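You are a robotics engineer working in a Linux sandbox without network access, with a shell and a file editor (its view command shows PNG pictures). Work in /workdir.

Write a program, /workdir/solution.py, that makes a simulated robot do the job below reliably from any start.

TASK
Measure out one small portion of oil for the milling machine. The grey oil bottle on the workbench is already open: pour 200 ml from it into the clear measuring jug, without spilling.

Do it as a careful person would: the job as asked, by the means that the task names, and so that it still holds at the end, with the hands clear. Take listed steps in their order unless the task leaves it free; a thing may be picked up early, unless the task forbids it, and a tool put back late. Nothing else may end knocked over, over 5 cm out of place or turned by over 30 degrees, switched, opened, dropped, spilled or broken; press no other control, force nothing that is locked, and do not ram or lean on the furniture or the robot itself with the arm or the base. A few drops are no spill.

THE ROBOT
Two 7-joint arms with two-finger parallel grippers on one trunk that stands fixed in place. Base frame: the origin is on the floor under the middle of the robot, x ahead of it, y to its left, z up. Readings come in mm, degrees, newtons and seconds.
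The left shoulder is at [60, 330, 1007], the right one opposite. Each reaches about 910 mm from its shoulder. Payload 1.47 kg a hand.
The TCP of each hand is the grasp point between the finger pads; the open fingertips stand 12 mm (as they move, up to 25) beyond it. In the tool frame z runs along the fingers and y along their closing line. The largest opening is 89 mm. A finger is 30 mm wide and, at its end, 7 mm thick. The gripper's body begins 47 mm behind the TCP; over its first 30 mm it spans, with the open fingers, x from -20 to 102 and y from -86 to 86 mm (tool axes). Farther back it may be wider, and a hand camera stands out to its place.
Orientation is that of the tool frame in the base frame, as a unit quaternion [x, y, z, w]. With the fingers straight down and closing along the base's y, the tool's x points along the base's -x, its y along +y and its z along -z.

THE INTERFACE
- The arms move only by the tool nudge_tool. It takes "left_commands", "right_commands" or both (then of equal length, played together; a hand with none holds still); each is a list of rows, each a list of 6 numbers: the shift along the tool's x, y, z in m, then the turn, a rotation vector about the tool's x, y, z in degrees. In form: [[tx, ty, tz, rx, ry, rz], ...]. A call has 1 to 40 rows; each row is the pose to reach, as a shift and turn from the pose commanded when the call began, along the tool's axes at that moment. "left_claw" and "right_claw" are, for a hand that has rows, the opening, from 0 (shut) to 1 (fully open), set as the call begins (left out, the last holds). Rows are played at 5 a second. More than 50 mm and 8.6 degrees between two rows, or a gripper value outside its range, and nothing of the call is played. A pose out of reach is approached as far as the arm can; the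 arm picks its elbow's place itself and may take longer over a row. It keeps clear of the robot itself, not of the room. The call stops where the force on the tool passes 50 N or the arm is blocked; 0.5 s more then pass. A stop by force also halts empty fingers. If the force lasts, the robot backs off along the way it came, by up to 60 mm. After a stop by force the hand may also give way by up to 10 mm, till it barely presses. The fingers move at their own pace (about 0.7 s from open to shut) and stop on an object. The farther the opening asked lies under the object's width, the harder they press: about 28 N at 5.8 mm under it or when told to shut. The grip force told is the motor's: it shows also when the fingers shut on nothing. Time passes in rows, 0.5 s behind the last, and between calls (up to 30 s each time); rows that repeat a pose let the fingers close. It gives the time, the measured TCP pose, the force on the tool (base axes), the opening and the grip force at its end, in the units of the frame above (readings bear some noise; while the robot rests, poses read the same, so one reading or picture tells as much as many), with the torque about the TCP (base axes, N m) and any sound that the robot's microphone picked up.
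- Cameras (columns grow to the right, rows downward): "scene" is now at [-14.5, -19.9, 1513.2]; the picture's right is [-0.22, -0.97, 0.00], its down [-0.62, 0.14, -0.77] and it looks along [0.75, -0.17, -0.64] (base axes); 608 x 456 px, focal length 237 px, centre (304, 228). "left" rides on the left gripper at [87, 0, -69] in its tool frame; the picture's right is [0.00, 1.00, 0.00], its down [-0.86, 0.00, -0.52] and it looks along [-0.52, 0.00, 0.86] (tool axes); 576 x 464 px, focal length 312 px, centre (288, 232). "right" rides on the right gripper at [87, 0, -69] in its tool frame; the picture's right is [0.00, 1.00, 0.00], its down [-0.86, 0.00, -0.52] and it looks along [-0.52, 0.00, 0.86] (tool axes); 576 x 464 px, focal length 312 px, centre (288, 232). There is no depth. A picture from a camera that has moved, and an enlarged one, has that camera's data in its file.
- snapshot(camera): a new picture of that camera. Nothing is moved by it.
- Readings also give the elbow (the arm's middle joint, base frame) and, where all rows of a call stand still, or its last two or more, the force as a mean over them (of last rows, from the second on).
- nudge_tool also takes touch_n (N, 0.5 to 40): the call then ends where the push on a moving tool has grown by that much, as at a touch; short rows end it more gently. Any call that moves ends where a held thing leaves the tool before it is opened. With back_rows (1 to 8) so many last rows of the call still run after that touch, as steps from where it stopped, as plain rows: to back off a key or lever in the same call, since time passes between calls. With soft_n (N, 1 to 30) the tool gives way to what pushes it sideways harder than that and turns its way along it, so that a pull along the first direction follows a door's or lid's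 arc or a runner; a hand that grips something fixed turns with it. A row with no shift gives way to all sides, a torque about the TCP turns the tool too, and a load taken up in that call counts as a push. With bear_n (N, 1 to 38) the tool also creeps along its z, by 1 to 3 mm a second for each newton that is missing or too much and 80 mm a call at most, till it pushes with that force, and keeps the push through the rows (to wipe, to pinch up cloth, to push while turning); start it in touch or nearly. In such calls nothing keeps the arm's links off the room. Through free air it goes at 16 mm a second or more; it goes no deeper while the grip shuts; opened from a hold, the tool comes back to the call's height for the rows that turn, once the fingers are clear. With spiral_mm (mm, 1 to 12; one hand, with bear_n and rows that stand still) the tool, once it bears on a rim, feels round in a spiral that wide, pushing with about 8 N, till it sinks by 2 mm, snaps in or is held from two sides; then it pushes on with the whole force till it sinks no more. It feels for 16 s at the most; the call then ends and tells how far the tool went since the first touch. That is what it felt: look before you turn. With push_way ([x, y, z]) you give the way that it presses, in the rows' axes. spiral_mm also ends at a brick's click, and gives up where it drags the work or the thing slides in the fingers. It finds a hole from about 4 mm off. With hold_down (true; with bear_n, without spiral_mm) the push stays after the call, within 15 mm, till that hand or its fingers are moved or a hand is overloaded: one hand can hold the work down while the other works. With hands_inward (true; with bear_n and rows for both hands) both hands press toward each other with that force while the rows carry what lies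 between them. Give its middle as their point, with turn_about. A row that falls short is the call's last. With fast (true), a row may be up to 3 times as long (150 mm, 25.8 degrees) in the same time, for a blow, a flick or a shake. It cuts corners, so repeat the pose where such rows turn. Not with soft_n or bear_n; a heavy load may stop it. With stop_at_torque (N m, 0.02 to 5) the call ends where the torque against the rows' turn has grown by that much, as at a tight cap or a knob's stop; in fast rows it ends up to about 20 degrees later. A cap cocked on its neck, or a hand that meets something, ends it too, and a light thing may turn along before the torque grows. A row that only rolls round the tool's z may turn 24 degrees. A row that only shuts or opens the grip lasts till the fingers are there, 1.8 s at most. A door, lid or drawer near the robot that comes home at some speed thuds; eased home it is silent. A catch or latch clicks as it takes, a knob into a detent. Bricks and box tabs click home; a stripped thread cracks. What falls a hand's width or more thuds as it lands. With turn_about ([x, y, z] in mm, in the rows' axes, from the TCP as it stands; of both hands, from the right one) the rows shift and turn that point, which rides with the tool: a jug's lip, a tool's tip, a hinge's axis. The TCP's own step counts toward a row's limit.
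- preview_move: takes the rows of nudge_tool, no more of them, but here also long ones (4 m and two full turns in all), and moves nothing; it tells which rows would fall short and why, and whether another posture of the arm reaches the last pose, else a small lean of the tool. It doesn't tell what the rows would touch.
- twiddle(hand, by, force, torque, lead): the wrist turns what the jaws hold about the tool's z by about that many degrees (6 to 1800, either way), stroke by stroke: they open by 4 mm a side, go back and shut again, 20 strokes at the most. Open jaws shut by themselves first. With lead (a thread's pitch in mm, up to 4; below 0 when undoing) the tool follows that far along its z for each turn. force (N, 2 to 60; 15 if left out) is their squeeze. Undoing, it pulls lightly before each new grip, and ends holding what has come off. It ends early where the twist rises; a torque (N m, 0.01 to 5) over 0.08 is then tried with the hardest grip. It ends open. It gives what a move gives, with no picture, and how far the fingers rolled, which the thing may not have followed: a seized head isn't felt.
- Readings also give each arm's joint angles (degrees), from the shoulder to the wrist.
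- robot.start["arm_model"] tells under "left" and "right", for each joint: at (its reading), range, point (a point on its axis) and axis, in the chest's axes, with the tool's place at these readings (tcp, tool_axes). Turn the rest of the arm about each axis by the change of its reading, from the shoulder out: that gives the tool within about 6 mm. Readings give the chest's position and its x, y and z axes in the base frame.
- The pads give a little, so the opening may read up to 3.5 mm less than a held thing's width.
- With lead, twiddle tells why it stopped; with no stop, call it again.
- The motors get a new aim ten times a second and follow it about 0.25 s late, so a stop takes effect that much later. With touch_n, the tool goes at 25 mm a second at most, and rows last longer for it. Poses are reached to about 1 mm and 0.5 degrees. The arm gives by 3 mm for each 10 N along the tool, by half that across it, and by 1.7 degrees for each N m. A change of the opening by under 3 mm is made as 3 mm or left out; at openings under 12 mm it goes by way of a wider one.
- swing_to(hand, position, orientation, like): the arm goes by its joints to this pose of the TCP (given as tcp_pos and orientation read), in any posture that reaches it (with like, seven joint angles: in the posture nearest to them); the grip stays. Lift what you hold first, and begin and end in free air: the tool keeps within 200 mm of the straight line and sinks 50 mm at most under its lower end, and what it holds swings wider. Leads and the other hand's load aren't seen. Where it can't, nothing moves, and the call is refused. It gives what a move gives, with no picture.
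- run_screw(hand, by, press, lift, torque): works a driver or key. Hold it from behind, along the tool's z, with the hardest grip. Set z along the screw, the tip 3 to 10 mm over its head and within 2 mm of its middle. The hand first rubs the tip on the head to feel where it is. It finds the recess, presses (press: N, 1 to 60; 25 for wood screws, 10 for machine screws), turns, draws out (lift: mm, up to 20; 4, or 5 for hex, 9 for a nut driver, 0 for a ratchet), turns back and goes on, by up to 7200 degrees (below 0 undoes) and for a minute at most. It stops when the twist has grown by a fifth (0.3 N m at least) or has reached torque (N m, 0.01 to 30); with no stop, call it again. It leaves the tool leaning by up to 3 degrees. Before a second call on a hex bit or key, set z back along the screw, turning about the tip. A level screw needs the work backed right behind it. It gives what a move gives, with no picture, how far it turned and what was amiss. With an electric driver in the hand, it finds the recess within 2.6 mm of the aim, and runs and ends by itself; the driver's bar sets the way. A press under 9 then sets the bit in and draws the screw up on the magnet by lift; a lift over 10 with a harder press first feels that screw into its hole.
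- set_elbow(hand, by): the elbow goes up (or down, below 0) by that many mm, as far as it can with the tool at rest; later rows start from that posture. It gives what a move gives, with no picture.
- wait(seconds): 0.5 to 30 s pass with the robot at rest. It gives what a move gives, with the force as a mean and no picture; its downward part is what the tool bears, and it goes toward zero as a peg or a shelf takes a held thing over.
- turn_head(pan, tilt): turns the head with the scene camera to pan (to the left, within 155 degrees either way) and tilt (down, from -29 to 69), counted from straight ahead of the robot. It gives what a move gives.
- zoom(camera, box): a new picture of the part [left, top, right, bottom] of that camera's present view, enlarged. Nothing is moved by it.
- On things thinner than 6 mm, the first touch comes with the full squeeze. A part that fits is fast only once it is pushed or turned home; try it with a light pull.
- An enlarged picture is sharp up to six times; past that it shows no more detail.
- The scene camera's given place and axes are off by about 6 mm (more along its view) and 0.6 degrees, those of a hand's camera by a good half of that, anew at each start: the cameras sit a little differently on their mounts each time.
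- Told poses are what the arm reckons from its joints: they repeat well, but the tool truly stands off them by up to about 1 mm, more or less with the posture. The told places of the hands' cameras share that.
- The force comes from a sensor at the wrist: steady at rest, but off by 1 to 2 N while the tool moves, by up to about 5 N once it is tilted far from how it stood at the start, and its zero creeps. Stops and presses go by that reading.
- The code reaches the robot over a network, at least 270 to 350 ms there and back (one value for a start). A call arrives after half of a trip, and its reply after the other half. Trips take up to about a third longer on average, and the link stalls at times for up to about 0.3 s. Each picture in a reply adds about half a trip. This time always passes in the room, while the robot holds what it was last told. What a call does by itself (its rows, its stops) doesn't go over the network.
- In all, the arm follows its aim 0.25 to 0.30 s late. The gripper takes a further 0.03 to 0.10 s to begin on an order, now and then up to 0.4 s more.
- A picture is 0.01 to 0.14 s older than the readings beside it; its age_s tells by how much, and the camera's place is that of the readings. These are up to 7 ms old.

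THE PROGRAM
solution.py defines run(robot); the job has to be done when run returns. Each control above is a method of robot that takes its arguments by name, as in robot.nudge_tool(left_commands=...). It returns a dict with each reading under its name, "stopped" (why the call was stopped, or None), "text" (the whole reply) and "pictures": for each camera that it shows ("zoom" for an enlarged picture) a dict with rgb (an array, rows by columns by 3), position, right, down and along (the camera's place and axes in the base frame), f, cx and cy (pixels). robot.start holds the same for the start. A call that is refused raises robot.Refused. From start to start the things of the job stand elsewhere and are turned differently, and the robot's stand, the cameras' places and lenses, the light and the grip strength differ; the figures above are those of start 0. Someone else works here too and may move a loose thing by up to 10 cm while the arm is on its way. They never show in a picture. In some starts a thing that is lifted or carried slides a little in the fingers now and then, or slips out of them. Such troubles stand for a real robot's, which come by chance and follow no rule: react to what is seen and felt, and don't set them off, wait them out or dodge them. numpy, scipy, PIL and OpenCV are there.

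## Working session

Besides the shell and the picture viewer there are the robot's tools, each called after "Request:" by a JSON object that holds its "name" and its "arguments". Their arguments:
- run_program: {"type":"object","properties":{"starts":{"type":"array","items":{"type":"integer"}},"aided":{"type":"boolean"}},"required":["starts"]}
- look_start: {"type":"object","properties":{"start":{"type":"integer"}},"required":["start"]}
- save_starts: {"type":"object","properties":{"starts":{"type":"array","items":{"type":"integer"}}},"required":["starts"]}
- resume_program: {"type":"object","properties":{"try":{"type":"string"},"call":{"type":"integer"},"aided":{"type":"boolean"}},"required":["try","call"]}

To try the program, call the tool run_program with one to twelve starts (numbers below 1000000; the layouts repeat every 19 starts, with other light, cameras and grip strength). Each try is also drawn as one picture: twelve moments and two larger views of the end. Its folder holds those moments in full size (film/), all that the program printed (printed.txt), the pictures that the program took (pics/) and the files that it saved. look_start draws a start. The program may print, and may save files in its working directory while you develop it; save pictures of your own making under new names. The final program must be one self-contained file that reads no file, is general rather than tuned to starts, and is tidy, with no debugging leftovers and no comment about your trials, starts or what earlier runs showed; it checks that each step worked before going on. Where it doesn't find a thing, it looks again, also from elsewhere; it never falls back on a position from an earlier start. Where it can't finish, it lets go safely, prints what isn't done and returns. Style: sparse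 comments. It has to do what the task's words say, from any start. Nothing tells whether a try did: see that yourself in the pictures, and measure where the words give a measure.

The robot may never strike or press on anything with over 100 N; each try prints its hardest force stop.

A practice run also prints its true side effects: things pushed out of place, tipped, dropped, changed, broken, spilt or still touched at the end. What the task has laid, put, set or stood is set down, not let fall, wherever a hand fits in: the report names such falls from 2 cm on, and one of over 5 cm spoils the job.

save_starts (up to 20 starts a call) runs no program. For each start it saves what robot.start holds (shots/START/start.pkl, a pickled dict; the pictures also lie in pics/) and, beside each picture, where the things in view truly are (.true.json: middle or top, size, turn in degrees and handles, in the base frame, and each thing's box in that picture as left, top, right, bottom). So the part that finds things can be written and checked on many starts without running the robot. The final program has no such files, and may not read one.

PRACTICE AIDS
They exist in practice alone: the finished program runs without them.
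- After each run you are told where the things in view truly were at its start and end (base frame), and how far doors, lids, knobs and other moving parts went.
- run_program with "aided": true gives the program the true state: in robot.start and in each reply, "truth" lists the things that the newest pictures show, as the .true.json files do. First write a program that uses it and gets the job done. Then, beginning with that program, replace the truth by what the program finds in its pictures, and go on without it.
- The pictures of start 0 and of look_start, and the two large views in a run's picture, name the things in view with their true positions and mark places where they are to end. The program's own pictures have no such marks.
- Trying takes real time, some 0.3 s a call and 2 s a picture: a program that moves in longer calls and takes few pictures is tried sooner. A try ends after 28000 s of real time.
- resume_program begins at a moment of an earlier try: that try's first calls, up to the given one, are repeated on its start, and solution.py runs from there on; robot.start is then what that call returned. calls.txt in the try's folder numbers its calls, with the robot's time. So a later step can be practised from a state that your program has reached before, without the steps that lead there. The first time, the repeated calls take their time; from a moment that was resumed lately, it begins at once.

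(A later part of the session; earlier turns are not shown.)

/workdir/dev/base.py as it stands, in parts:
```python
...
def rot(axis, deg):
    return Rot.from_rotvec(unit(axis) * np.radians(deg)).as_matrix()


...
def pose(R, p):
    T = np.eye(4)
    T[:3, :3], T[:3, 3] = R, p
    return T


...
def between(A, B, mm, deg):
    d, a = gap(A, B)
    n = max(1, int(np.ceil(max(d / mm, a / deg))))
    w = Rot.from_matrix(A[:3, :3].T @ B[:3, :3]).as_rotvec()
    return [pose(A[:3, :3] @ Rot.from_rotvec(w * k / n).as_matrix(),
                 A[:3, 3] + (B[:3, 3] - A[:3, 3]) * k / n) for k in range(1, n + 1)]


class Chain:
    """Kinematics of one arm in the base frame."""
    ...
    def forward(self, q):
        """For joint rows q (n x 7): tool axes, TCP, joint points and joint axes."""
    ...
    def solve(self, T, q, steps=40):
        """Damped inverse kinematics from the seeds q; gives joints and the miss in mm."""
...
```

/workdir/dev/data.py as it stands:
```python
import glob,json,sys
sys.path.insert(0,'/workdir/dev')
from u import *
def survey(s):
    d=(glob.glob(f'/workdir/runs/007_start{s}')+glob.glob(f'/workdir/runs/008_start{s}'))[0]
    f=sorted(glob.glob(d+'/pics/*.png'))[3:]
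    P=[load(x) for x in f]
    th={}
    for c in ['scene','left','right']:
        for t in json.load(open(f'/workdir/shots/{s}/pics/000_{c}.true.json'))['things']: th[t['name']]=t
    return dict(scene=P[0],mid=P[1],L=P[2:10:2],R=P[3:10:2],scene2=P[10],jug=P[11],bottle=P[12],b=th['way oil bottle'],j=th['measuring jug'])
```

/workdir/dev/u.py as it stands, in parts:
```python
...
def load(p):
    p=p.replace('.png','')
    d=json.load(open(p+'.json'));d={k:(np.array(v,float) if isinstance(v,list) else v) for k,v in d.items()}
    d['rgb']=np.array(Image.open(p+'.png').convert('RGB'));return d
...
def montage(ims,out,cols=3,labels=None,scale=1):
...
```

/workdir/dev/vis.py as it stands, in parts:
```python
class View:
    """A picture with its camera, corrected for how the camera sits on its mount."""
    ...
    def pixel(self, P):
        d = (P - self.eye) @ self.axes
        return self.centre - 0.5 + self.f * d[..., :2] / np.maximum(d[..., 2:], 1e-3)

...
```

View /workdir/pics/a.png

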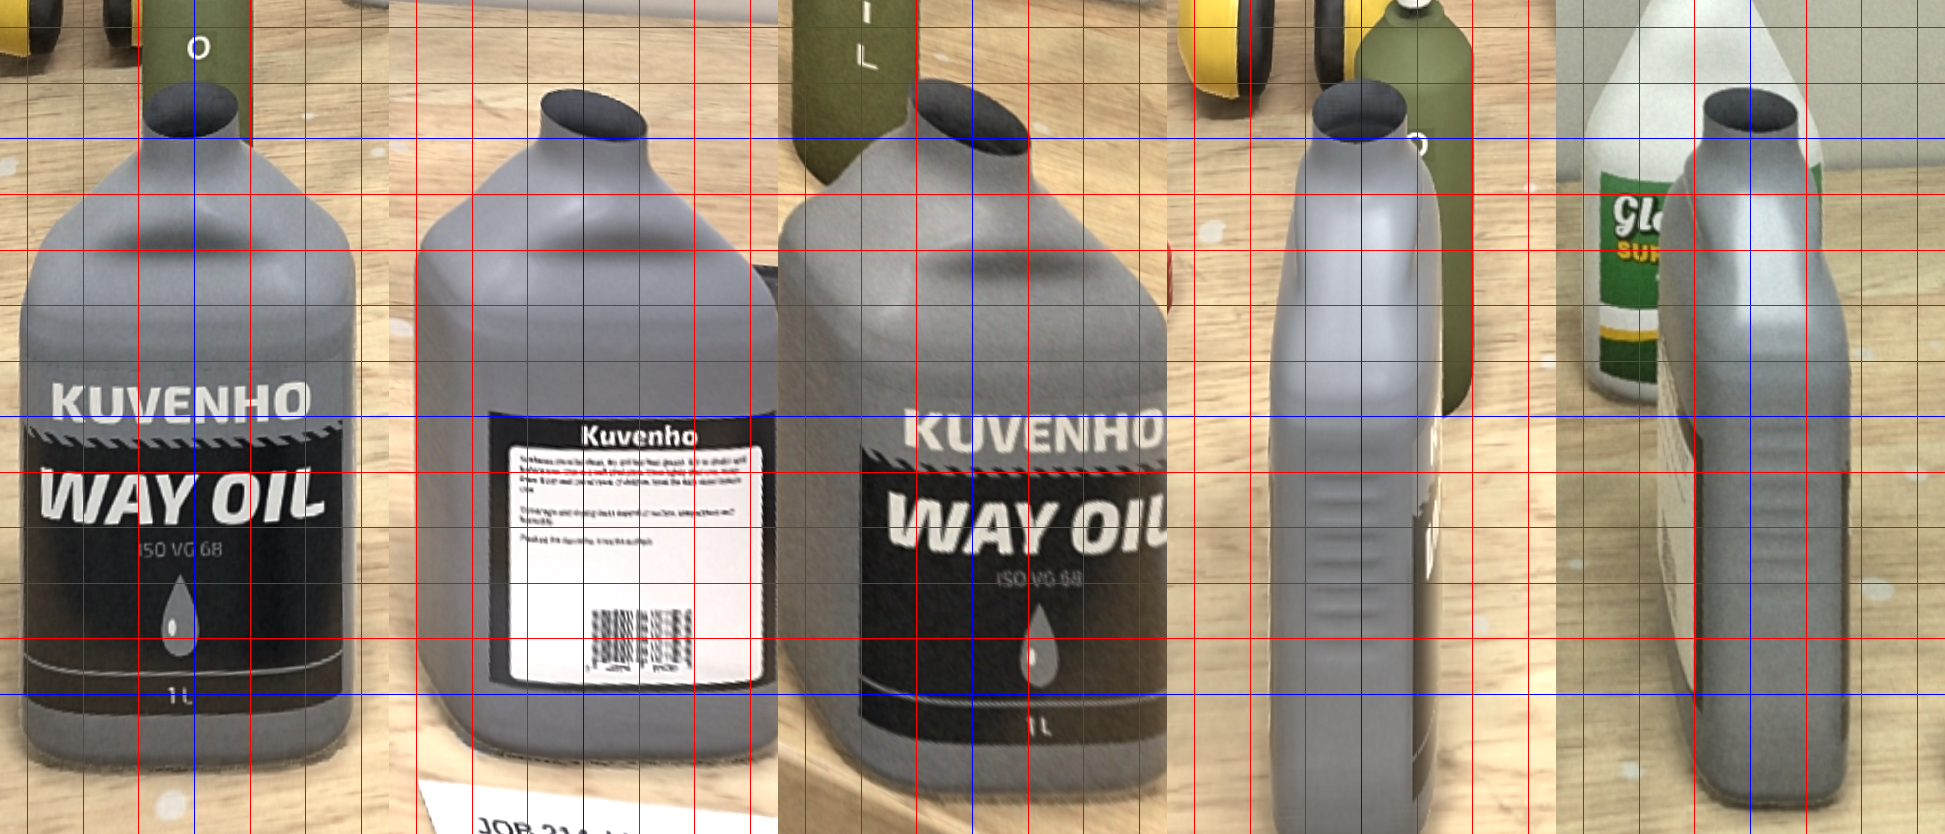

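```bash
cd /workdir; cat > dev/j1.py <<'E'
import sys,time,pickle;sys.path.insert(0,'dev')
from data import *
exec(open('dev/base.py').read()+open('dev/vis.py').read())
cal=pickle.load(open('dev/cal.pkl','rb'))
m=cal[1][1]
V=[View(load('runs/005_start1/pics/025_zoom'),'scene',m['scene']),View(load('runs/005_start1/pics/028_zoom'),'right',m['right'])]
T=pose(rot([1,0,0],2),[698,126,881.5])
ims=[]
a=np.radians(np.arange(0,360,4))
for v in V:
    im=cv2.resize(np.clip(v.rgb*1.6,0,255).astype(np.uint8),None,fx=1.6,fy=1.6,interpolation=cv2.INTER_CUBIC)
    for r,z in ((60,145),(48,0)):
        P=np.c_[r*np.cos(a),r*np.sin(a),z+0*a]@T[:3,:3].T+T[:3,3]
        for p in (v.pixel(P)+.5)*1.6-.5: cv2.circle(im,tuple(np.round(p).astype(int).tolist()),1,(0,255,0),-1)
    ims.append(im)
montage(ims,'pics/a.png',2)
E
python3 dev/j1.py
```

```text
(no output)
```

View /workdir/pics/a.png

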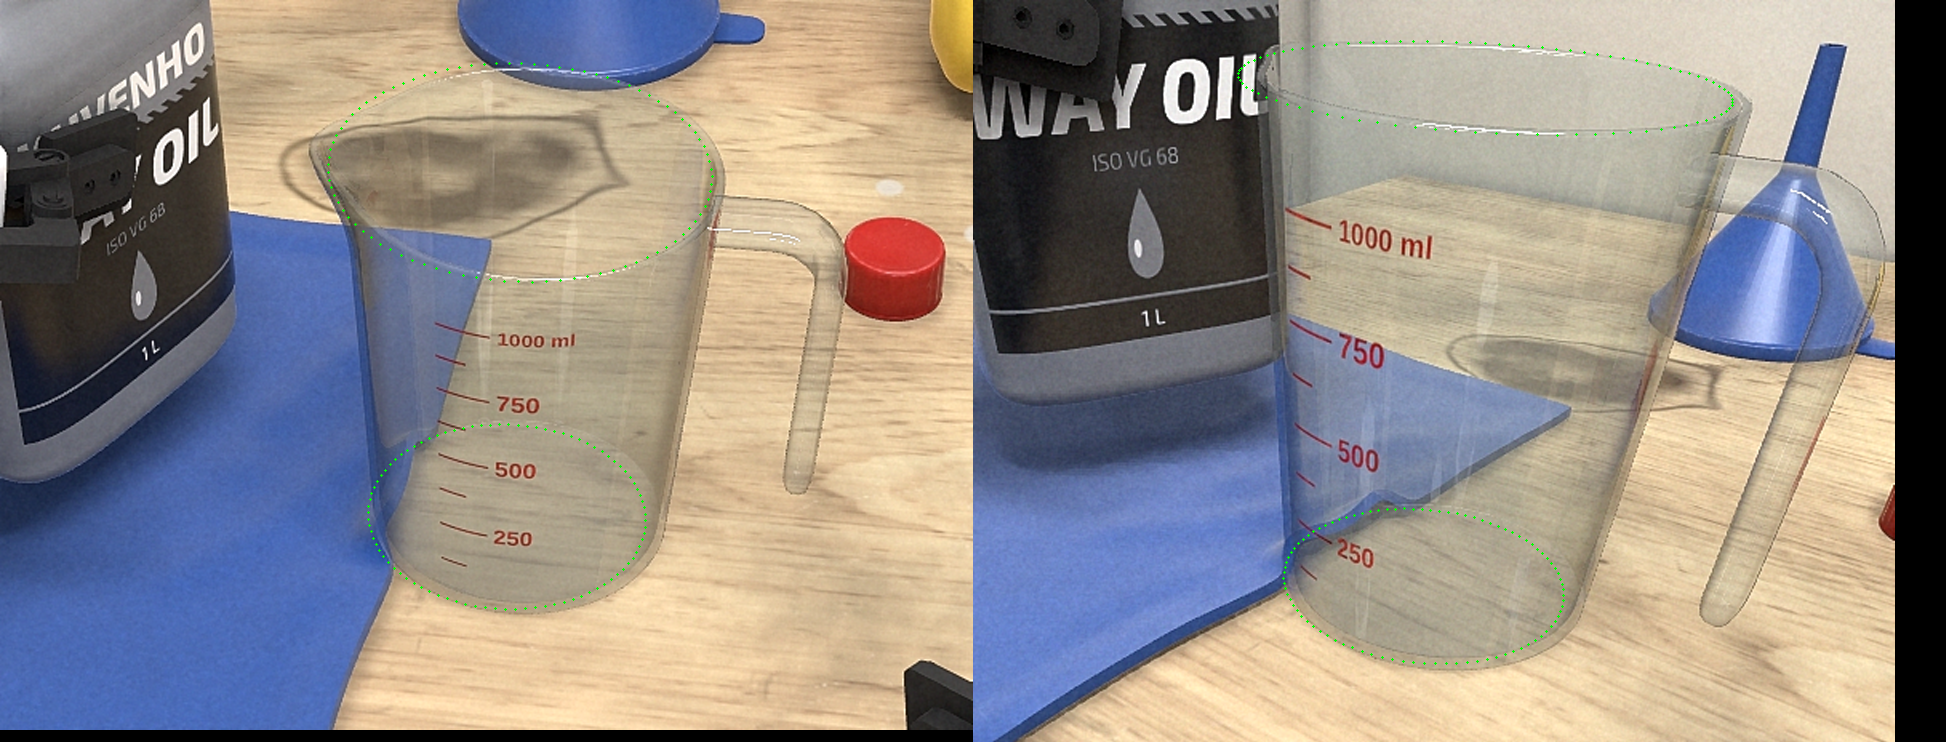

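```bash
cd /workdir; cat > dev/k2.py <<'E'
import sys,time,pickle;sys.path.insert(0,'dev')
exec(open('dev/base.py').read())
np.set_printoptions(precision=1,suppress=True,linewidth=200)
d=pickle.load(open('shots/1/start.pkl','rb'))
def test(h,Q):
    c=Chain(d,h);q=np.array(Q[0],float)
    for a,b in zip(Q,Q[1:]):
        R,p,_,_=c.forward(np.array([a,b],float))
        for T in between(pose(R[0],p[0]),pose(R[1],p[1]),20,4): q=c.solve(T,q)[0][0]
        print(np.array(b),q,np.abs(q-b).max().round(1))
test('left',[[7.6,-43.5,1.2,134.2,3.2,34.2,-2.9],[8.1,-29.8,-0.4,125.6,3.6,29.3,-4.6],[-1.7,-21.3,26.3,115.9,-10.1,30.4,23.7],[3.2,-33.7,24.4,124.5,-6.1,34,23.8],[12.9,-45.1,-10.2,134.2,-0.5,35.6,-8.1]])
print()
test('left',[[39.,-12.1,4.3,143.7,0.,-26.6,1.1],[38.2,11.8,6.3,149.,2.,-55.9,-2.],[38.8,25.8,6.1,125.3,2.7,-46.1,-4.1],[39.4,5.5,5.8,118.5,6.9,-19.1,-6.6],[-1.6,10.6,-15.6,105.2,-81.,-41.7,68.3],[-0.1,21.5,-14.7,122.3,-52.6,-52.2,33.5],[26.2,22.8,-22.7,125.3,-14.2,-48.1,-29.5],[35.3,29.5,-34.1,123.4,-7.8,-56.7,-56.6],[37.3,31.8,-36.6,122.6,-6.,-59.6,-64.]])
print()
test('right',[[4.,-16.4,16.6,139.9,125.7,38.5,-133.1],[2.9,-0.8,18.6,138.5,138.,44.8,-152.6],[9.7,-4.6,26.8,144.7,174.0,40.8,-173.9]])
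E
python3 dev/k2.py
```

```text
[  8.1 -29.8  -0.4 125.6   3.6  29.3  -4.6] [  8.1 -29.8  -0.4 125.6   3.6  29.3  -4.6] 0.0
[ -1.7 -21.3  26.3 115.9 -10.1  30.4  23.7] [ -1.8 -21.3  26.4 115.9 -10.   30.4  23.7] 0.1
[  3.2 -33.7  24.4 124.5  -6.1  34.   23.8] [  3.  -33.7  24.5 124.5  -5.9  34.   23.7] 0.2
[ 12.9 -45.1 -10.2 134.2  -0.5  35.6  -8.1] [ 12.9 -45.1 -10.2 134.2  -0.5  35.6  -8.1] 0.0

[ 38.2  11.8   6.3 149.    2.  -55.9  -2. ] [ 38.9  11.8   5.5 149.    1.9 -55.9  -1.8] 0.8
[ 38.8  25.8   6.1 125.3   2.7 -46.1  -4.1] [ 39.7  25.8   5.  125.3   2.4 -46.1  -3.5] 1.1
[ 39.4   5.5   5.8 118.5   6.9 -19.1  -6.6] [ 40.7   5.5   4.3 118.5   6.  -19.1  -5.6] 1.5
[ -1.6  10.6 -15.6 105.2 -81.  -41.7  68.3] [  1.8  10.8 -19.4 105.2 -80.6 -42.3  68.5] 3.8
[ -0.1  21.5 -14.7 122.3 -52.6 -52.2  33.5] [  3.7  22.  -19.1 122.  -52.6 -53.3  34.9] 4.4
[ 26.2  22.8 -22.7 125.3 -14.2 -48.1 -29.5] [ 30.6  23.7 -28.1 125.1 -15.4 -48.5 -26.5] 5.4
[ 35.3  29.5 -34.1 123.4  -7.8 -56.7 -56.6] [ 38.3  30.6 -38.  123.3  -8.4 -56.9 -54.1] 3.9
[ 37.3  31.8 -36.6 122.6  -6.  -59.6 -64. ] [ 40.3  33.1 -40.6 122.5  -6.4 -59.8 -61.3] 4.0

[   2.9   -0.8   18.6  138.5  138.    44.8 -152.6] [   2.9   -0.8   18.6  138.5  138.    44.8 -152.6] 0.0
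[   9.7   -4.6   26.8  144.7  174.    40.8 -173.9] [   3.3   -4.9   33.2  144.7  171.    40.8 -171. ] 6.4
```

```bash
cd /workdir; ls; ls dev runs; cat dev/base.py
```

```text
dev
pics
runs
shots
solution.py
start0
tools_list.py
dev:
b1.py
base.py
c1.py
cal.pkl
data.py
j1.py
k2.py
kin0.py
st1.py
t1.py
t2.py
u.py
vis.py
x1.py
x2.py
x3.py
x4.py
x5.py
xh.py

runs:
002_start10
003_start0
004_start1
005_start1
006_start1
007_start0
007_start10
007_start13
007_start17
007_start2
007_start5
008_start1
008_start11
008_start12
008_start14
008_start15
008_start16
008_start3
008_start4
008_start6
008_start7
008_start8
008_start9
import numpy as np
import cv2
from scipy.optimize import least_squares, minimize
from scipy.spatial.transform import Rotation as Rot

UP = np.array([0.0, 0.0, 1.0])


def unit(v):
    v = np.asarray(v, float)
    return v / np.linalg.norm(v)


def rot(axis, deg):
    return Rot.from_rotvec(unit(axis) * np.radians(deg)).as_matrix()


def flat(deg):
    return np.array([np.cos(np.radians(deg)), np.sin(np.radians(deg)), 0.0])


def pose(R, p):
    T = np.eye(4)
    T[:3, :3], T[:3, 3] = R, p
    return T


def aim(heading, pitch):
    """Tool axes: fingers along the heading, pitched down, with the camera on top."""
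    z = flat(heading) * np.cos(np.radians(pitch)) - UP * np.sin(np.radians(pitch))
    y = flat(heading - 90)
    return np.c_[np.cross(y, z), y, z]


def gap(A, B):
    turn = Rot.from_matrix(A[:3, :3].T @ B[:3, :3]).magnitude()
    return np.linalg.norm(A[:3, 3] - B[:3, 3]), np.degrees(turn)


def between(A, B, mm, deg):
    d, a = gap(A, B)
    n = max(1, int(np.ceil(max(d / mm, a / deg))))
    w = Rot.from_matrix(A[:3, :3].T @ B[:3, :3]).as_rotvec()
    return [pose(A[:3, :3] @ Rot.from_rotvec(w * k / n).as_matrix(),
                 A[:3, 3] + (B[:3, 3] - A[:3, 3]) * k / n) for k in range(1, n + 1)]


class Chain:
    """Kinematics of one arm in the base frame."""

    def __init__(self, start, hand):
        m = start["arm_model"][hand]
        C = np.array(start["chest axes"], float).T
        c = np.array(start["chest position"], float)
        self.at = np.array(m["at"], float)
        self.lo, self.hi = np.array(m["range"], float).T
        self.point = np.array(m["point"], float) @ C.T + c
        self.axis = np.array([unit(C @ a) for a in np.array(m["axis"], float)])
        axes = Rot.from_matrix(C @ np.array(m["tool_axes"], float).T).as_matrix()
        self.tool = pose(axes, C @ np.array(m["tcp"], float) + c)
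        self.K = np.array([np.cross(np.eye(3), a) for a in self.axis])
        self.K2 = self.K @ self.K

    def forward(self, q):
        """For joint rows q (n x 7): tool axes, TCP, joint points and joint axes."""
        d = np.radians(np.atleast_2d(q) - self.at)
        n = len(d)
        R, t = np.tile(np.eye(3), (n, 1, 1)), np.zeros((n, 3))
        P, A = np.zeros((n, 7, 3)), np.zeros((n, 7, 3))
        for i in range(7):
            P[:, i], A[:, i] = R @ self.point[i] + t, R @ self.axis[i]
            s, c = np.sin(d[:, i])[:, None, None], np.cos(d[:, i])[:, None, None]
            R = R @ (np.eye(3) + s * self.K[i] + (1 - c) * self.K2[i])
            t = P[:, i] - R @ self.point[i]
        return R @ self.tool[:3, :3], R @ self.tool[:3, 3] + t, P, A

    def solve(self, T, q, steps=40):
        """Damped inverse kinematics from the seeds q; gives joints and the miss in mm."""
        q = np.array(np.atleast_2d(q), float)
        T = np.broadcast_to(T, (len(q), 4, 4))
        for k in range(steps + 1):
            R, p, P, A = self.forward(q)
            w = Rot.from_matrix(T[:, :3, :3] @ R.transpose(0, 2, 1)).as_rotvec()
            e = np.c_[T[:, :3, 3] - p, 200 * w]
            miss = np.linalg.norm(e, axis=1)
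            if k == steps or miss.max() < 0.2:
                break
            J = np.concatenate([np.cross(A, p[:, None] - P), 200 * A], axis=2)
            H = J.transpose(0, 2, 1) @ J + 150 * np.eye(6)
            dq = np.degrees(J @ np.linalg.solve(H, e[..., None]))[..., 0]
            dq *= np.minimum(1, 25 / (np.abs(dq).max(axis=1, keepdims=True) + 1e-9))
            q = np.clip(q + dq, self.lo + 4, self.hi - 4)
        return q, miss

    def balls(self, q):
        """Spheres that cover the arm: centres (n x k x 3) and radii."""
        R, p, P, A = self.forward(q)
        elbow, wrist, side, wside = P[:, 3], P[:, 5], A[:, 3], A[:, 5]
        fore = A[:, 4] * np.sign(np.sum(A[:, 4] * (wrist - elbow), axis=1))[:, None]
        arm = [(elbow - 10 * side, 55), (elbow + 68 * side, 55), (P[:, 2] * .6 + P[:, 1] * .4 + 30 * A[:, 1], 70),
               (wrist - 260 * fore + 45 * side, 58), (wrist - 180 * fore, 50),
               (wrist - 95 * fore + 35 * wside, 50), (wrist + 55 * wside, 48), (wrist, 48)]
        C = np.concatenate([np.stack([c for c, _ in arm], 1), p[:, None] + HAND[:, :3] @ R.transpose(0, 2, 1)], 1)
        return C, np.r_[[r for _, r in arm], HAND[:, 3]]


HAND = np.array([[0, 0, -250, 48], [0, 0, -200, 44], [0, 0, -150, 50], [0, 20, -100, 42], [0, -20, -100, 42],
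                 [45, 0, -100, 22], [87, 0, -69, 25], [0, 62, -55, 26], [0, -62, -55, 26],
                 [0, 55, -22, 20], [0, -55, -22, 20], [0, 46, 2, 17], [0, -46, 2, 17]], float)
```

```bash
cd /workdir; cat dev/vis.py; cat dev/xh.py; cat dev/x5.py; cat dev/u.py dev/data.py
```

```text
class View:
    """A picture with its camera, corrected for how the camera sits on its mount."""

    def __init__(self, pic, camera, mount=None):
        self.rgb, self.camera = np.asarray(pic["rgb"]), camera
        self.f, self.centre = pic["f"], np.array([pic["cx"], pic["cy"]], float)
        axes = Rot.from_matrix(np.c_[pic["right"], pic["down"], pic["along"]]).as_matrix()
        self.told = pose(axes, pic["position"])
        self.seat(np.zeros(6) if mount is None else mount)

    def seat(self, mount):
        T = self.told @ pose(Rot.from_rotvec(np.radians(mount[3:])).as_matrix(), mount[:3])
        self.axes, self.eye = T[:3, :3], T[:3, 3]

    def pixel(self, P):
        d = (P - self.eye) @ self.axes
        return self.centre - 0.5 + self.f * d[..., :2] / np.maximum(d[..., 2:], 1e-3)

    def on_plane(self, uv, z):
        d = np.c_[(uv + 0.5 - self.centre) / self.f, np.ones(len(uv))] @ self.axes.T
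        return self.eye + d * ((z - self.eye[2]) / d[:, 2:])

    def scale(self, P):
        """Pixels for each mm at P."""
        return self.f / ((P - self.eye) @ self.axes[:, 2])

    def sample(self, image, P):
        return pick(image, self.pixel(P))

    def usable(self):
        """The part of the picture that the camera's own gripper doesn't hide."""
        mask = np.full(self.rgb.shape[:2], 255, np.uint8)
        if self.camera != "scene":
            for side in (-1, 1):
                outline = FINGER_OUTLINE * [side, 1] * self.f + self.centre
                cv2.fillPoly(mask, [outline.astype(np.int32)], 0)
        return cv2.erode(mask, np.ones((5, 5), np.uint8), borderValue=0)


FINGER_OUTLINE = np.array([[.37, .15], [.52, .15], [.72, .48], [.95, .66], [.95, .8], [0, .8], [0, .65],
                           [.48, .65], [.31, .36]])


def pick(image, uv):
    """Image values at the pixels uv, of any shape."""
    flat_uv = np.clip(uv.reshape(-1, 2), -9, 9999).astype(np.float32)
    n = len(flat_uv)
    grid = np.pad(flat_uv, ((0, -n % 1024), (0, 0))).reshape(-1, 1024, 2)
    values = cv2.remap(image, grid, None, cv2.INTER_LINEAR)
    return values.reshape((-1,) + image.shape[2:])[:n].reshape(uv.shape[:-1] + image.shape[2:])


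def grey(rgb):
    return np.log(rgb.astype(np.float32).mean(axis=2) + 12)


def blur(image, sigma):
    return cv2.GaussianBlur(image, (0, 0), sigma)


def stereo(a, b, level):
    """Points seen from two places a short level step apart, with their places on the plane's grid."""
    step, base = 1.6, np.linalg.norm(b.eye - a.eye)
    ex = unit(b.eye - a.eye)
    ey = unit(np.cross(-UP, ex))
    gx, gy = np.meshgrid(np.arange(-400, 1100, step), np.arange(-760, 760, step))
    rays = gx[..., None] * ex + gy[..., None] * ey + (a.eye[2] - level) * np.cross(ex, ey)
    (A, ma), (B, mb) = [(v.sample(v.rgb, a.eye + rays), v.sample(v.usable(), a.eye + rays) > 250) for v in (a, b)]
    B = np.clip(B * (A[ma & mb].mean() / B[ma & mb].mean()), 0, 255).astype(np.uint8)
    matcher = cv2.StereoSGBM_create(-24, 112, 5, P1=400, P2=3200, disp12MaxDiff=1, preFilterCap=31,
                                    uniquenessRatio=8, speckleWindowSize=150, speckleRange=1,
                                    mode=cv2.STEREO_SGBM_MODE_SGBM_3WAY)
    shift = matcher.compute(A, B) / 16.0
    rows, cols = np.indices(shift.shape)
    ok = (shift > -23) & ma & mb[rows, np.clip(np.round(cols - shift).astype(int), 0, shift.shape[1] - 1)]
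    return a.eye + rays[ok] * (base / (base + shift[ok] * step))[:, None], A[ok]


def calibrate(views, level):
    """Bench height and camera mounts, from the bench's grain as seen in all the views."""
    step, half, reach = 1.5, 16, 22
    gx, gy = np.meshgrid(np.arange(350, 1150, step), np.arange(-750, 750, step), indexing="ij")
    grid = np.dstack([gx, gy, np.full_like(gx, level)])
    tops, masks = [], []
    for v in views:
        top = v.sample(blur(grey(v.rgb), 0.6), grid)
        tops.append(np.clip(blur(top, 0.9) - blur(top, 5), -0.12, 0.12))
        masks.append(cv2.erode(v.sample(v.usable(), grid), np.ones((2 * half + 1,) * 2, np.uint8)) > 250)
    matches, m = [], half + reach
    for i, j in zip(*np.triu_indices(len(views), 1)):
        found = []
        for r in range(m, gx.shape[0] - m, 30):
            for c in range(m, gx.shape[1] - m, 30):
                if not (masks[i][r, c] and masks[j][r, c]):
                    continue
                fit = cv2.matchTemplate(tops[j][r - m:r + m + 1, c - m:c + m + 1],
                                        tops[i][r - half:r + half + 1, c - half:c + half + 1], cv2.TM_CCOEFF_NORMED)
                _, best, _, (x, y) = cv2.minMaxLoc(fit)
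                if best < 0.55 or not (0 < x < 2 * reach and 0 < y < 2 * reach):
                    continue
                near = fit[y - 1:y + 2, x - 1:x + 2].copy()
                fit[max(y - 3, 0):y + 4, max(x - 3, 0):x + 4] = 0
                if fit.max() < best - 0.1:
                    off = [y + peak(near[:, 1]) - reach, x + peak(near[1]) - reach, 0]
                    found.append([grid[r, c], grid[r, c] + step * np.array(off)])
        if len(found) > 5:
            found = np.array(found)
            matches.append((views[i], views[i].pixel(found[:, 0]), views[j], views[j].pixel(found[:, 1])))
    cameras = ("scene", "left", "right")
    spread = np.array([[5, 5, 8, .5, .5, .5], [2.5] * 3 + [.3] * 3, [2.5] * 3 + [.3] * 3])

    def misfit(x, softness):
        for v in views:
            v.seat(x[1:].reshape(3, 6)[cameras.index(v.camera)])
        e = np.concatenate([(a.on_plane(ua, x[0]) - b.on_plane(ub, x[0]))[:, :2] for a, ua, b, ub in matches])
        e = e / np.sqrt(1 + (e ** 2).sum(axis=1, keepdims=True) / softness ** 2)
        off = x[0] - level
        return np.r_[e.ravel() / 6, x[1:] / spread.ravel(), off / np.sqrt(1 + (off / 8) ** 2)]

    x = np.r_[level, np.zeros(18)]
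    if matches:
        for softness in (12, 3):
            x = least_squares(misfit, x, args=(softness,), x_scale=np.r_[3, spread.ravel()], max_nfev=25).x
        misfit(x, 3)
    return x[0], dict(zip(cameras, x[1:].reshape(3, 6))), matches


def peak(three):
    a, b, c = three
    return float(np.clip(0.5 * (a - c) / min(a - 2 * b + c, -1e-9), -1, 1))

class Hand:
    def __init__(self, robot, name):
        self.robot, self.name = robot, name
        self.chain = Chain(robot.start, name)
        self.take(robot.start)
        self.T = self.read.copy()
        self.wall, self.front = 550, 450
    def take(self, r):
        self.r = r
        n = self.name
        self.read = pose(Rot.from_quat(r[n + "_orientation"]).as_matrix(), r[n + "_tcp_pos"])
        self.q = np.array(r[n + "_joint angles"])
    def clear(self, q):
        C, r = self.chain.balls(q)
        b = np.hypot(np.maximum(self.front - C[..., 0], 0), np.maximum(C[..., 2] - 880, 0)) - r
        return np.minimum(self.wall - C[..., 1] - r, b).min(axis=1)
    def posture(self, T):
        rng = np.random.default_rng(0)
        q, m = self.chain.solve(T, self.q + rng.normal(0, 40, (150, 7)))
        q = q[m < 1]
        s = np.linspace(0, 1, 12)[:, None, None]
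        c = self.clear((self.q + s * (q - self.q)).reshape(-1, 7)).reshape(12, -1)[1:].min(0)
        lim = np.minimum(q - self.chain.lo, self.chain.hi - q).min(1)
        cost = -3 * np.minimum(c, 70) - 3 * np.minimum(lim, 30) + 0.3 * np.abs(q - self.q).sum(1) + 0.3*np.abs(q[:, [0, 2, 4]]).sum(1)
        k = cost.argmin()
        print('posture', q[k], c[k], lim[k])
        return q[k]
    def swing(self, T, like=None):
        like = self.posture(T) if like is None else like
        kw = dict(like=[float(x) for x in like])
        r = self.robot.swing_to(hand=self.name, position=T[:3, 3].tolist(), orientation=Rot.from_matrix(T[:3, :3]).as_quat().tolist(), **kw)
        self.take(r); self.T = T.copy()
        print('swing', self.name, r['time'], np.array(gap(T, self.read)), self.q, r['stopped'])
        return r
    def torows(self, path):
        inv = np.linalg.inv(self.T)
        rows = []
        for P in path:
            D = inv @ P
            rows.append((D[:3, 3] / 1000).tolist() + np.degrees(Rot.from_matrix(D[:3, :3]).as_rotvec()).tolist())
        return rows
    def rows(self, path, claw=None, **kw):
        if claw is not None: kw[self.name + '_claw'] = claw
        for i in range(0, len(path), 40):
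            r = self.robot.nudge_tool(**{self.name + "_commands": self.torows(path[i:i + 40])}, **kw)
            self.take(r); self.T = path[i:i + 40][-1].copy()
            n = self.name
            print('rows', n, r['time'], np.array(gap(self.T, self.read)), self.q, r['stopped'], self.clear(self.q), r[n + '_wrist_force'], r[n + '_moment'], r[n + '_grip_width'], r[n + '_finger_force'], list(r['pictures']))
            if r['stopped']: self.T = self.read.copy()
        return r
    def go(self, T, mm=40, deg=7, **kw):
        return self.rows(between(self.T, T, mm, deg), **kw)

def project(pic, P):
    d = np.asarray(P, float) - pic['position']
    z = d @ np.array(pic['along'])
    return np.stack([pic['cx'] + pic['f'] * (d @ np.array(pic['right'])) / z, pic['cy'] + pic['f'] * (d @ np.array(pic['down'])) / z], -1)

def zoom_at(robot, cam, pic, P, half):
    u, v = project(pic, P)
    h = pic['f'] * half / ((np.array(P) - pic['position']) @ np.array(pic['along']))
    H, W = pic['rgb'].shape[:2]
    r = robot.zoom(camera=cam, box=[int(max(0, u - h * W / H)), int(max(0, v - h)), int(min(W, u + h * W / H)), int(min(H, v + h))])
    return r
def shift(T, d):
    return pose(T[:3, :3], T[:3, 3] + d)

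def both(robot, L, R, TL, TR):
    a, b = between(L.T, TL, 45, 8), between(R.T, TR, 45, 8)
    n = max(len(a), len(b))
    a += [a[-1]] * (n - len(a)); b += [b[-1]] * (n - len(b))
    r = robot.nudge_tool(left_commands=L.torows(a), right_commands=R.torows(b))
    L.take(r); R.take(r); L.T, R.T = TL, TR
    print('both', r['time'], L.q, R.q, r['stopped'], np.array(gap(TL, L.read)), np.array(gap(TR, R.read)), L.clear(L.q))

def run(robot):
    np.set_printoptions(precision=1, suppress=True, linewidth=190)
    L, R = Hand(robot, 'left'), Hand(robot, 'right')
    TR = pose(aim(10, 35), [480, -400, 1250]); TL = pose(aim(-10, 35), [480, 260, 1250])
    R.swing(TR, [5, -40, 0, 130, 0, 40, 0]); L.swing(TL, [12, -40, 0, 130, 0, 40, 0])
    print(L.clear(L.q))
    robot.turn_head(pan=-3, tilt=38)
    sc = robot.snapshot(camera='scene')['pictures']['scene']
    zoom_at(robot, 'scene', sc, [720, -20, 930], 330)
    for dl, dr in (([0, 0, 0], [0, 0, 0]), ([70, 0, 0], [70, 0, 0]), ([70, -170, 0], [70, 200, 0]), ([0, -170, 0], [0, 200, 0])):
        if any(dl): both(robot, L, R, shift(TL, dl), shift(TR, dr))
        robot.snapshot(camera='left'); r = robot.snapshot(camera='right')
    both(robot, L, R, shift(TL, [0, 60, 0]), TR)
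    th = {t['name']: t for t in robot.snapshot(camera='scene')['truth']}
    zoom_at(robot, 'scene', sc, th['measuring jug']['centre'], 115)
    r = zoom_at(robot, 'scene', sc, th['way oil bottle']['centre'], 150)
    import json
    json.dump(r['truth'], open('truth.json', 'w'))
import json,numpy as np,cv2
from PIL import Image
np.set_printoptions(precision=1,suppress=True,linewidth=160)
def load(p):
    p=p.replace('.png','')
    d=json.load(open(p+'.json'));d={k:(np.array(v,float) if isinstance(v,list) else v) for k,v in d.items()}
    d['rgb']=np.array(Image.open(p+'.png').convert('RGB'));return d
def ray(pic,u,v):
    return pic['along']+pic['right']*(u-pic['cx'])/pic['f']+pic['down']*(v-pic['cy'])/pic['f']
def onz(pic,u,v,z):
    r=ray(pic,u,v);return pic['position']+r*(z-pic['position'][2])/r[2]
def project(pic, P):
    d = np.asarray(P, float) - pic['position']
    z = d @ np.array(pic['along'])
    return np.stack([pic['cx'] + pic['f'] * (d @ np.array(pic['right'])) / z, pic['cy'] + pic['f'] * (d @ np.array(pic['down'])) / z], -1)
def montage(ims,out,cols=3,labels=None,scale=1):
    ims=[np.array(Image.open(i).convert('RGB')) if isinstance(i,str) else i for i in ims]
    ims=[np.dstack([i]*3) if i.ndim==2 else i for i in ims]
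    if scale!=1: ims=[cv2.resize(i,None,fx=scale,fy=scale,interpolation=cv2.INTER_AREA if scale<1 else cv2.INTER_CUBIC) for i in ims]
    h=max(i.shape[0] for i in ims);w=max(i.shape[1] for i in ims)
    W=np.zeros((h*((len(ims)+cols-1)//cols),w*min(cols,len(ims)),3),np.uint8)
    for k,i in enumerate(ims):
        i=np.ascontiguousarray(i).copy()
        if labels: cv2.putText(i,str(labels[k]),(4,16),0,0.55,(255,0,0),2)
        W[h*(k//cols):h*(k//cols)+i.shape[0],w*(k%cols):w*(k%cols)+i.shape[1]]=i
    Image.fromarray(W).save(out)
import glob,json,sys
sys.path.insert(0,'/workdir/dev')
from u import *
def survey(s):
    d=(glob.glob(f'/workdir/runs/007_start{s}')+glob.glob(f'/workdir/runs/008_start{s}'))[0]
    f=sorted(glob.glob(d+'/pics/*.png'))[3:]
    P=[load(x) for x in f]
    th={}
    for c in ['scene','left','right']:
        for t in json.load(open(f'/workdir/shots/{s}/pics/000_{c}.true.json'))['things']: th[t['name']]=t
    return dict(scene=P[0],mid=P[1],L=P[2:10:2],R=P[3:10:2],scene2=P[10],jug=P[11],bottle=P[12],b=th['way oil bottle'],j=th['measuring jug'])
```

```bash
cd /workdir; ls runs/008_start1/pics runs/005_start1/pics | head -80; cat dev/x4.py; cat dev/x3.py; cat shots/1/pics/000_scene.true.json | head -c 3000
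```

```text
runs/005_start1/pics:
024_scene.json
024_scene.png
025_zoom.json
025_zoom.png
027_right.json
027_right.png
028_zoom.json
028_zoom.png
046_zoom.json
046_zoom.png
049_zoom.json
049_zoom.png
053_zoom.json
053_zoom.png
057_zoom.json
057_zoom.png
060_zoom.json
060_zoom.png
064_zoom.json
064_zoom.png
068_zoom.json
068_zoom.png
071_zoom.json
071_zoom.png
075_zoom.json
075_zoom.png
076_zoom.json
076_zoom.png
080_zoom.json
080_zoom.png
081_zoom.json
081_zoom.png

runs/008_start1/pics:
000_left.json
000_left.png
000_right.json
000_right.png
000_scene.json
000_scene.png
005_scene.json
005_scene.png
006_zoom.json
006_zoom.png
007_left.json
007_left.png
008_right.json
008_right.png
010_left.json
010_left.png
011_right.json
011_right.png
014_left.json
014_left.png
015_right.json
015_right.png
017_left.json
017_left.png
018_right.json
018_right.png
021_scene.json
021_scene.png
022_zoom.json
022_zoom.png
023_zoom.json
023_zoom.png

def run(robot):
    np.set_printoptions(precision=1, suppress=True, linewidth=190)
    b = np.array([561., -144, 880]); yaw = -43
    j = np.array([698, 128, 880.])
    L, R = Hand(robot, 'left'), Hand(robot, 'right')
    G = pose(aim(yaw, 15), b + [0, 0, 115] - 24 * flat(yaw))
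    B = np.linalg.inv(G) @ pose(rot(UP, yaw), b)
    def tool(head, tilt, lip):
        Rb = rot(UP, head) @ rot([1, 0, 0], tilt)
        return pose(Rb, lip - Rb @ [0, -16, 223]) @ np.linalg.inv(B)
    sc = robot.snapshot(camera='scene')['pictures']['scene']
    r = R.go(pose(aim(40, -5), j + [-230, -150, 110]))
    rp = robot.snapshot(camera='right')['pictures']['right']
    lip = lambda t: j + [-4, -10, 230 - (t - 45) * 1.45]
    L.rows([tool(-25, t, lip(45) + np.array([0, 130, 30]) * (1 - t / 45)) for t in np.linspace(0, 45, 19)[1:]])
    L.rows([tool(-25, t, lip(t)) for t in np.linspace(45, 76, 19)[1:]])
    for t in np.arange(77, 85.1, 1.0):
        r = L.rows([tool(-25, t, lip(t))])
        print('tilt', t)
        zoom_at(robot, 'right', rp, j + [0, 10, 160], 60)
        zoom_at(robot, 'scene', sc, j + [0, 10, 90], 140)
    L.rows([tool(-25, t, lip(t)) for t in np.linspace(85, 60, 6)[1:]])
    zoom_at(robot, 'right', rp, j + [0, 10, 190], 60)
    zoom_at(robot, 'scene', sc, j + [0, 10, 90], 140)
    r = robot.wait(seconds=3)
    zoom_at(robot, 'right', rp, j + [0, 10, 190], 60)
    zoom_at(robot, 'scene', sc, j + [0, 10, 90], 140)

def run(robot):
    np.set_printoptions(precision=1, suppress=True, linewidth=190)
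    print(robot.start.keys())
    b = np.array([561., -144, 880]); yaw = -43
    j = np.array([698, 128, 880.])
    L, R = Hand(robot, 'left'), Hand(robot, 'right')
    G = pose(aim(yaw, 15), b + [0, 0, 115] - 24 * flat(yaw))
    B = np.linalg.inv(G) @ pose(rot(UP, yaw), b)
    def tool(head, tilt, lip):
        Rb = rot(UP, head) @ rot([1, 0, 0], tilt)
        return pose(Rb, lip - Rb @ [0, -16, 223]) @ np.linalg.inv(B)
    sc = robot.snapshot(camera='scene')['pictures']['scene']
    zoom_at(robot, 'scene', sc, j + [0, 0, 75], 120)
    r = R.go(pose(aim(40, 10), j + [-210, -130, 90]))
    rp = robot.snapshot(camera='right')['pictures']['right']
    zoom_at(robot, 'right', rp, j + [0, 0, 75], 110)
    L.rows([tool(-25, t, j + [0, 130 - 110 * t / 45, 260 - 40 * t / 45]) for t in np.linspace(0, 45, 19)[1:]])
    for t in range(48, 88, 3):
        r = L.rows([tool(-25, x, j + [0, 20, 220 - (x - 45) * 0.8]) for x in (t - 2, t - 1, t)])
        print('tilt', t, [x for x in r.get('truth') if x['name'] in ('way oil bottle', 'measuring jug')])
        r = robot.wait(seconds=1); print(r['left_mean force'], r['left_moment'], [l for l in r['text'].split('\n') if not l.startswith(('left', 'right', 'chest', 'head'))])
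        if t > 60: zoom_at(robot, 'right', rp, j + [0, 0, 95], 120)
    zoom_at(robot, 'scene', sc, j + [0, 60, 150], 200)
    L.rows([tool(-25, x, j + [0, 20, 220 - (x - 45) * 0.8]) for x in np.linspace(87, 45, 10)])
    r = robot.wait(seconds=3); print(r['text'])
    zoom_at(robot, 'right', rp, j + [0, 0, 75], 110)
    zoom_at(robot, 'scene', sc, j + [0, 0, 75], 120)
{"time_s": 0.0, "things": [{"name": "way oil bottle", "centre": [561.0, -144.0, 991.0], "size": [117.0, 58.0, 223.0], "yaw": -43.0, "tilt": 0, "foot_top_z": [880.0, 1103.0], "box": [371, 217, 421, 295]}, {"name": "measuring jug", "centre": [698.0, 104.0, 954.0], "size": [173.0, 120.0, 145.0], "yaw": -91.0, "tilt": 2, "foot_top_z": [878.0, 1030.0], "handles": [[698.0, 23.0, 958.0]], "box": [280, 193, 337, 250]}]}
```

```bash
cd /workdir; cat > dev/m1.py <<'E'
from data import *
S=survey(1)
montage([S['scene']['rgb'],S['mid']['rgb'],S['jug']['rgb'],S['L'][0]['rgb'],S['L'][2]['rgb'],S['bottle']['rgb']],'/tmp/m.png',3)
E
cd dev; python3 m1.py
```

```text
(no output)
```

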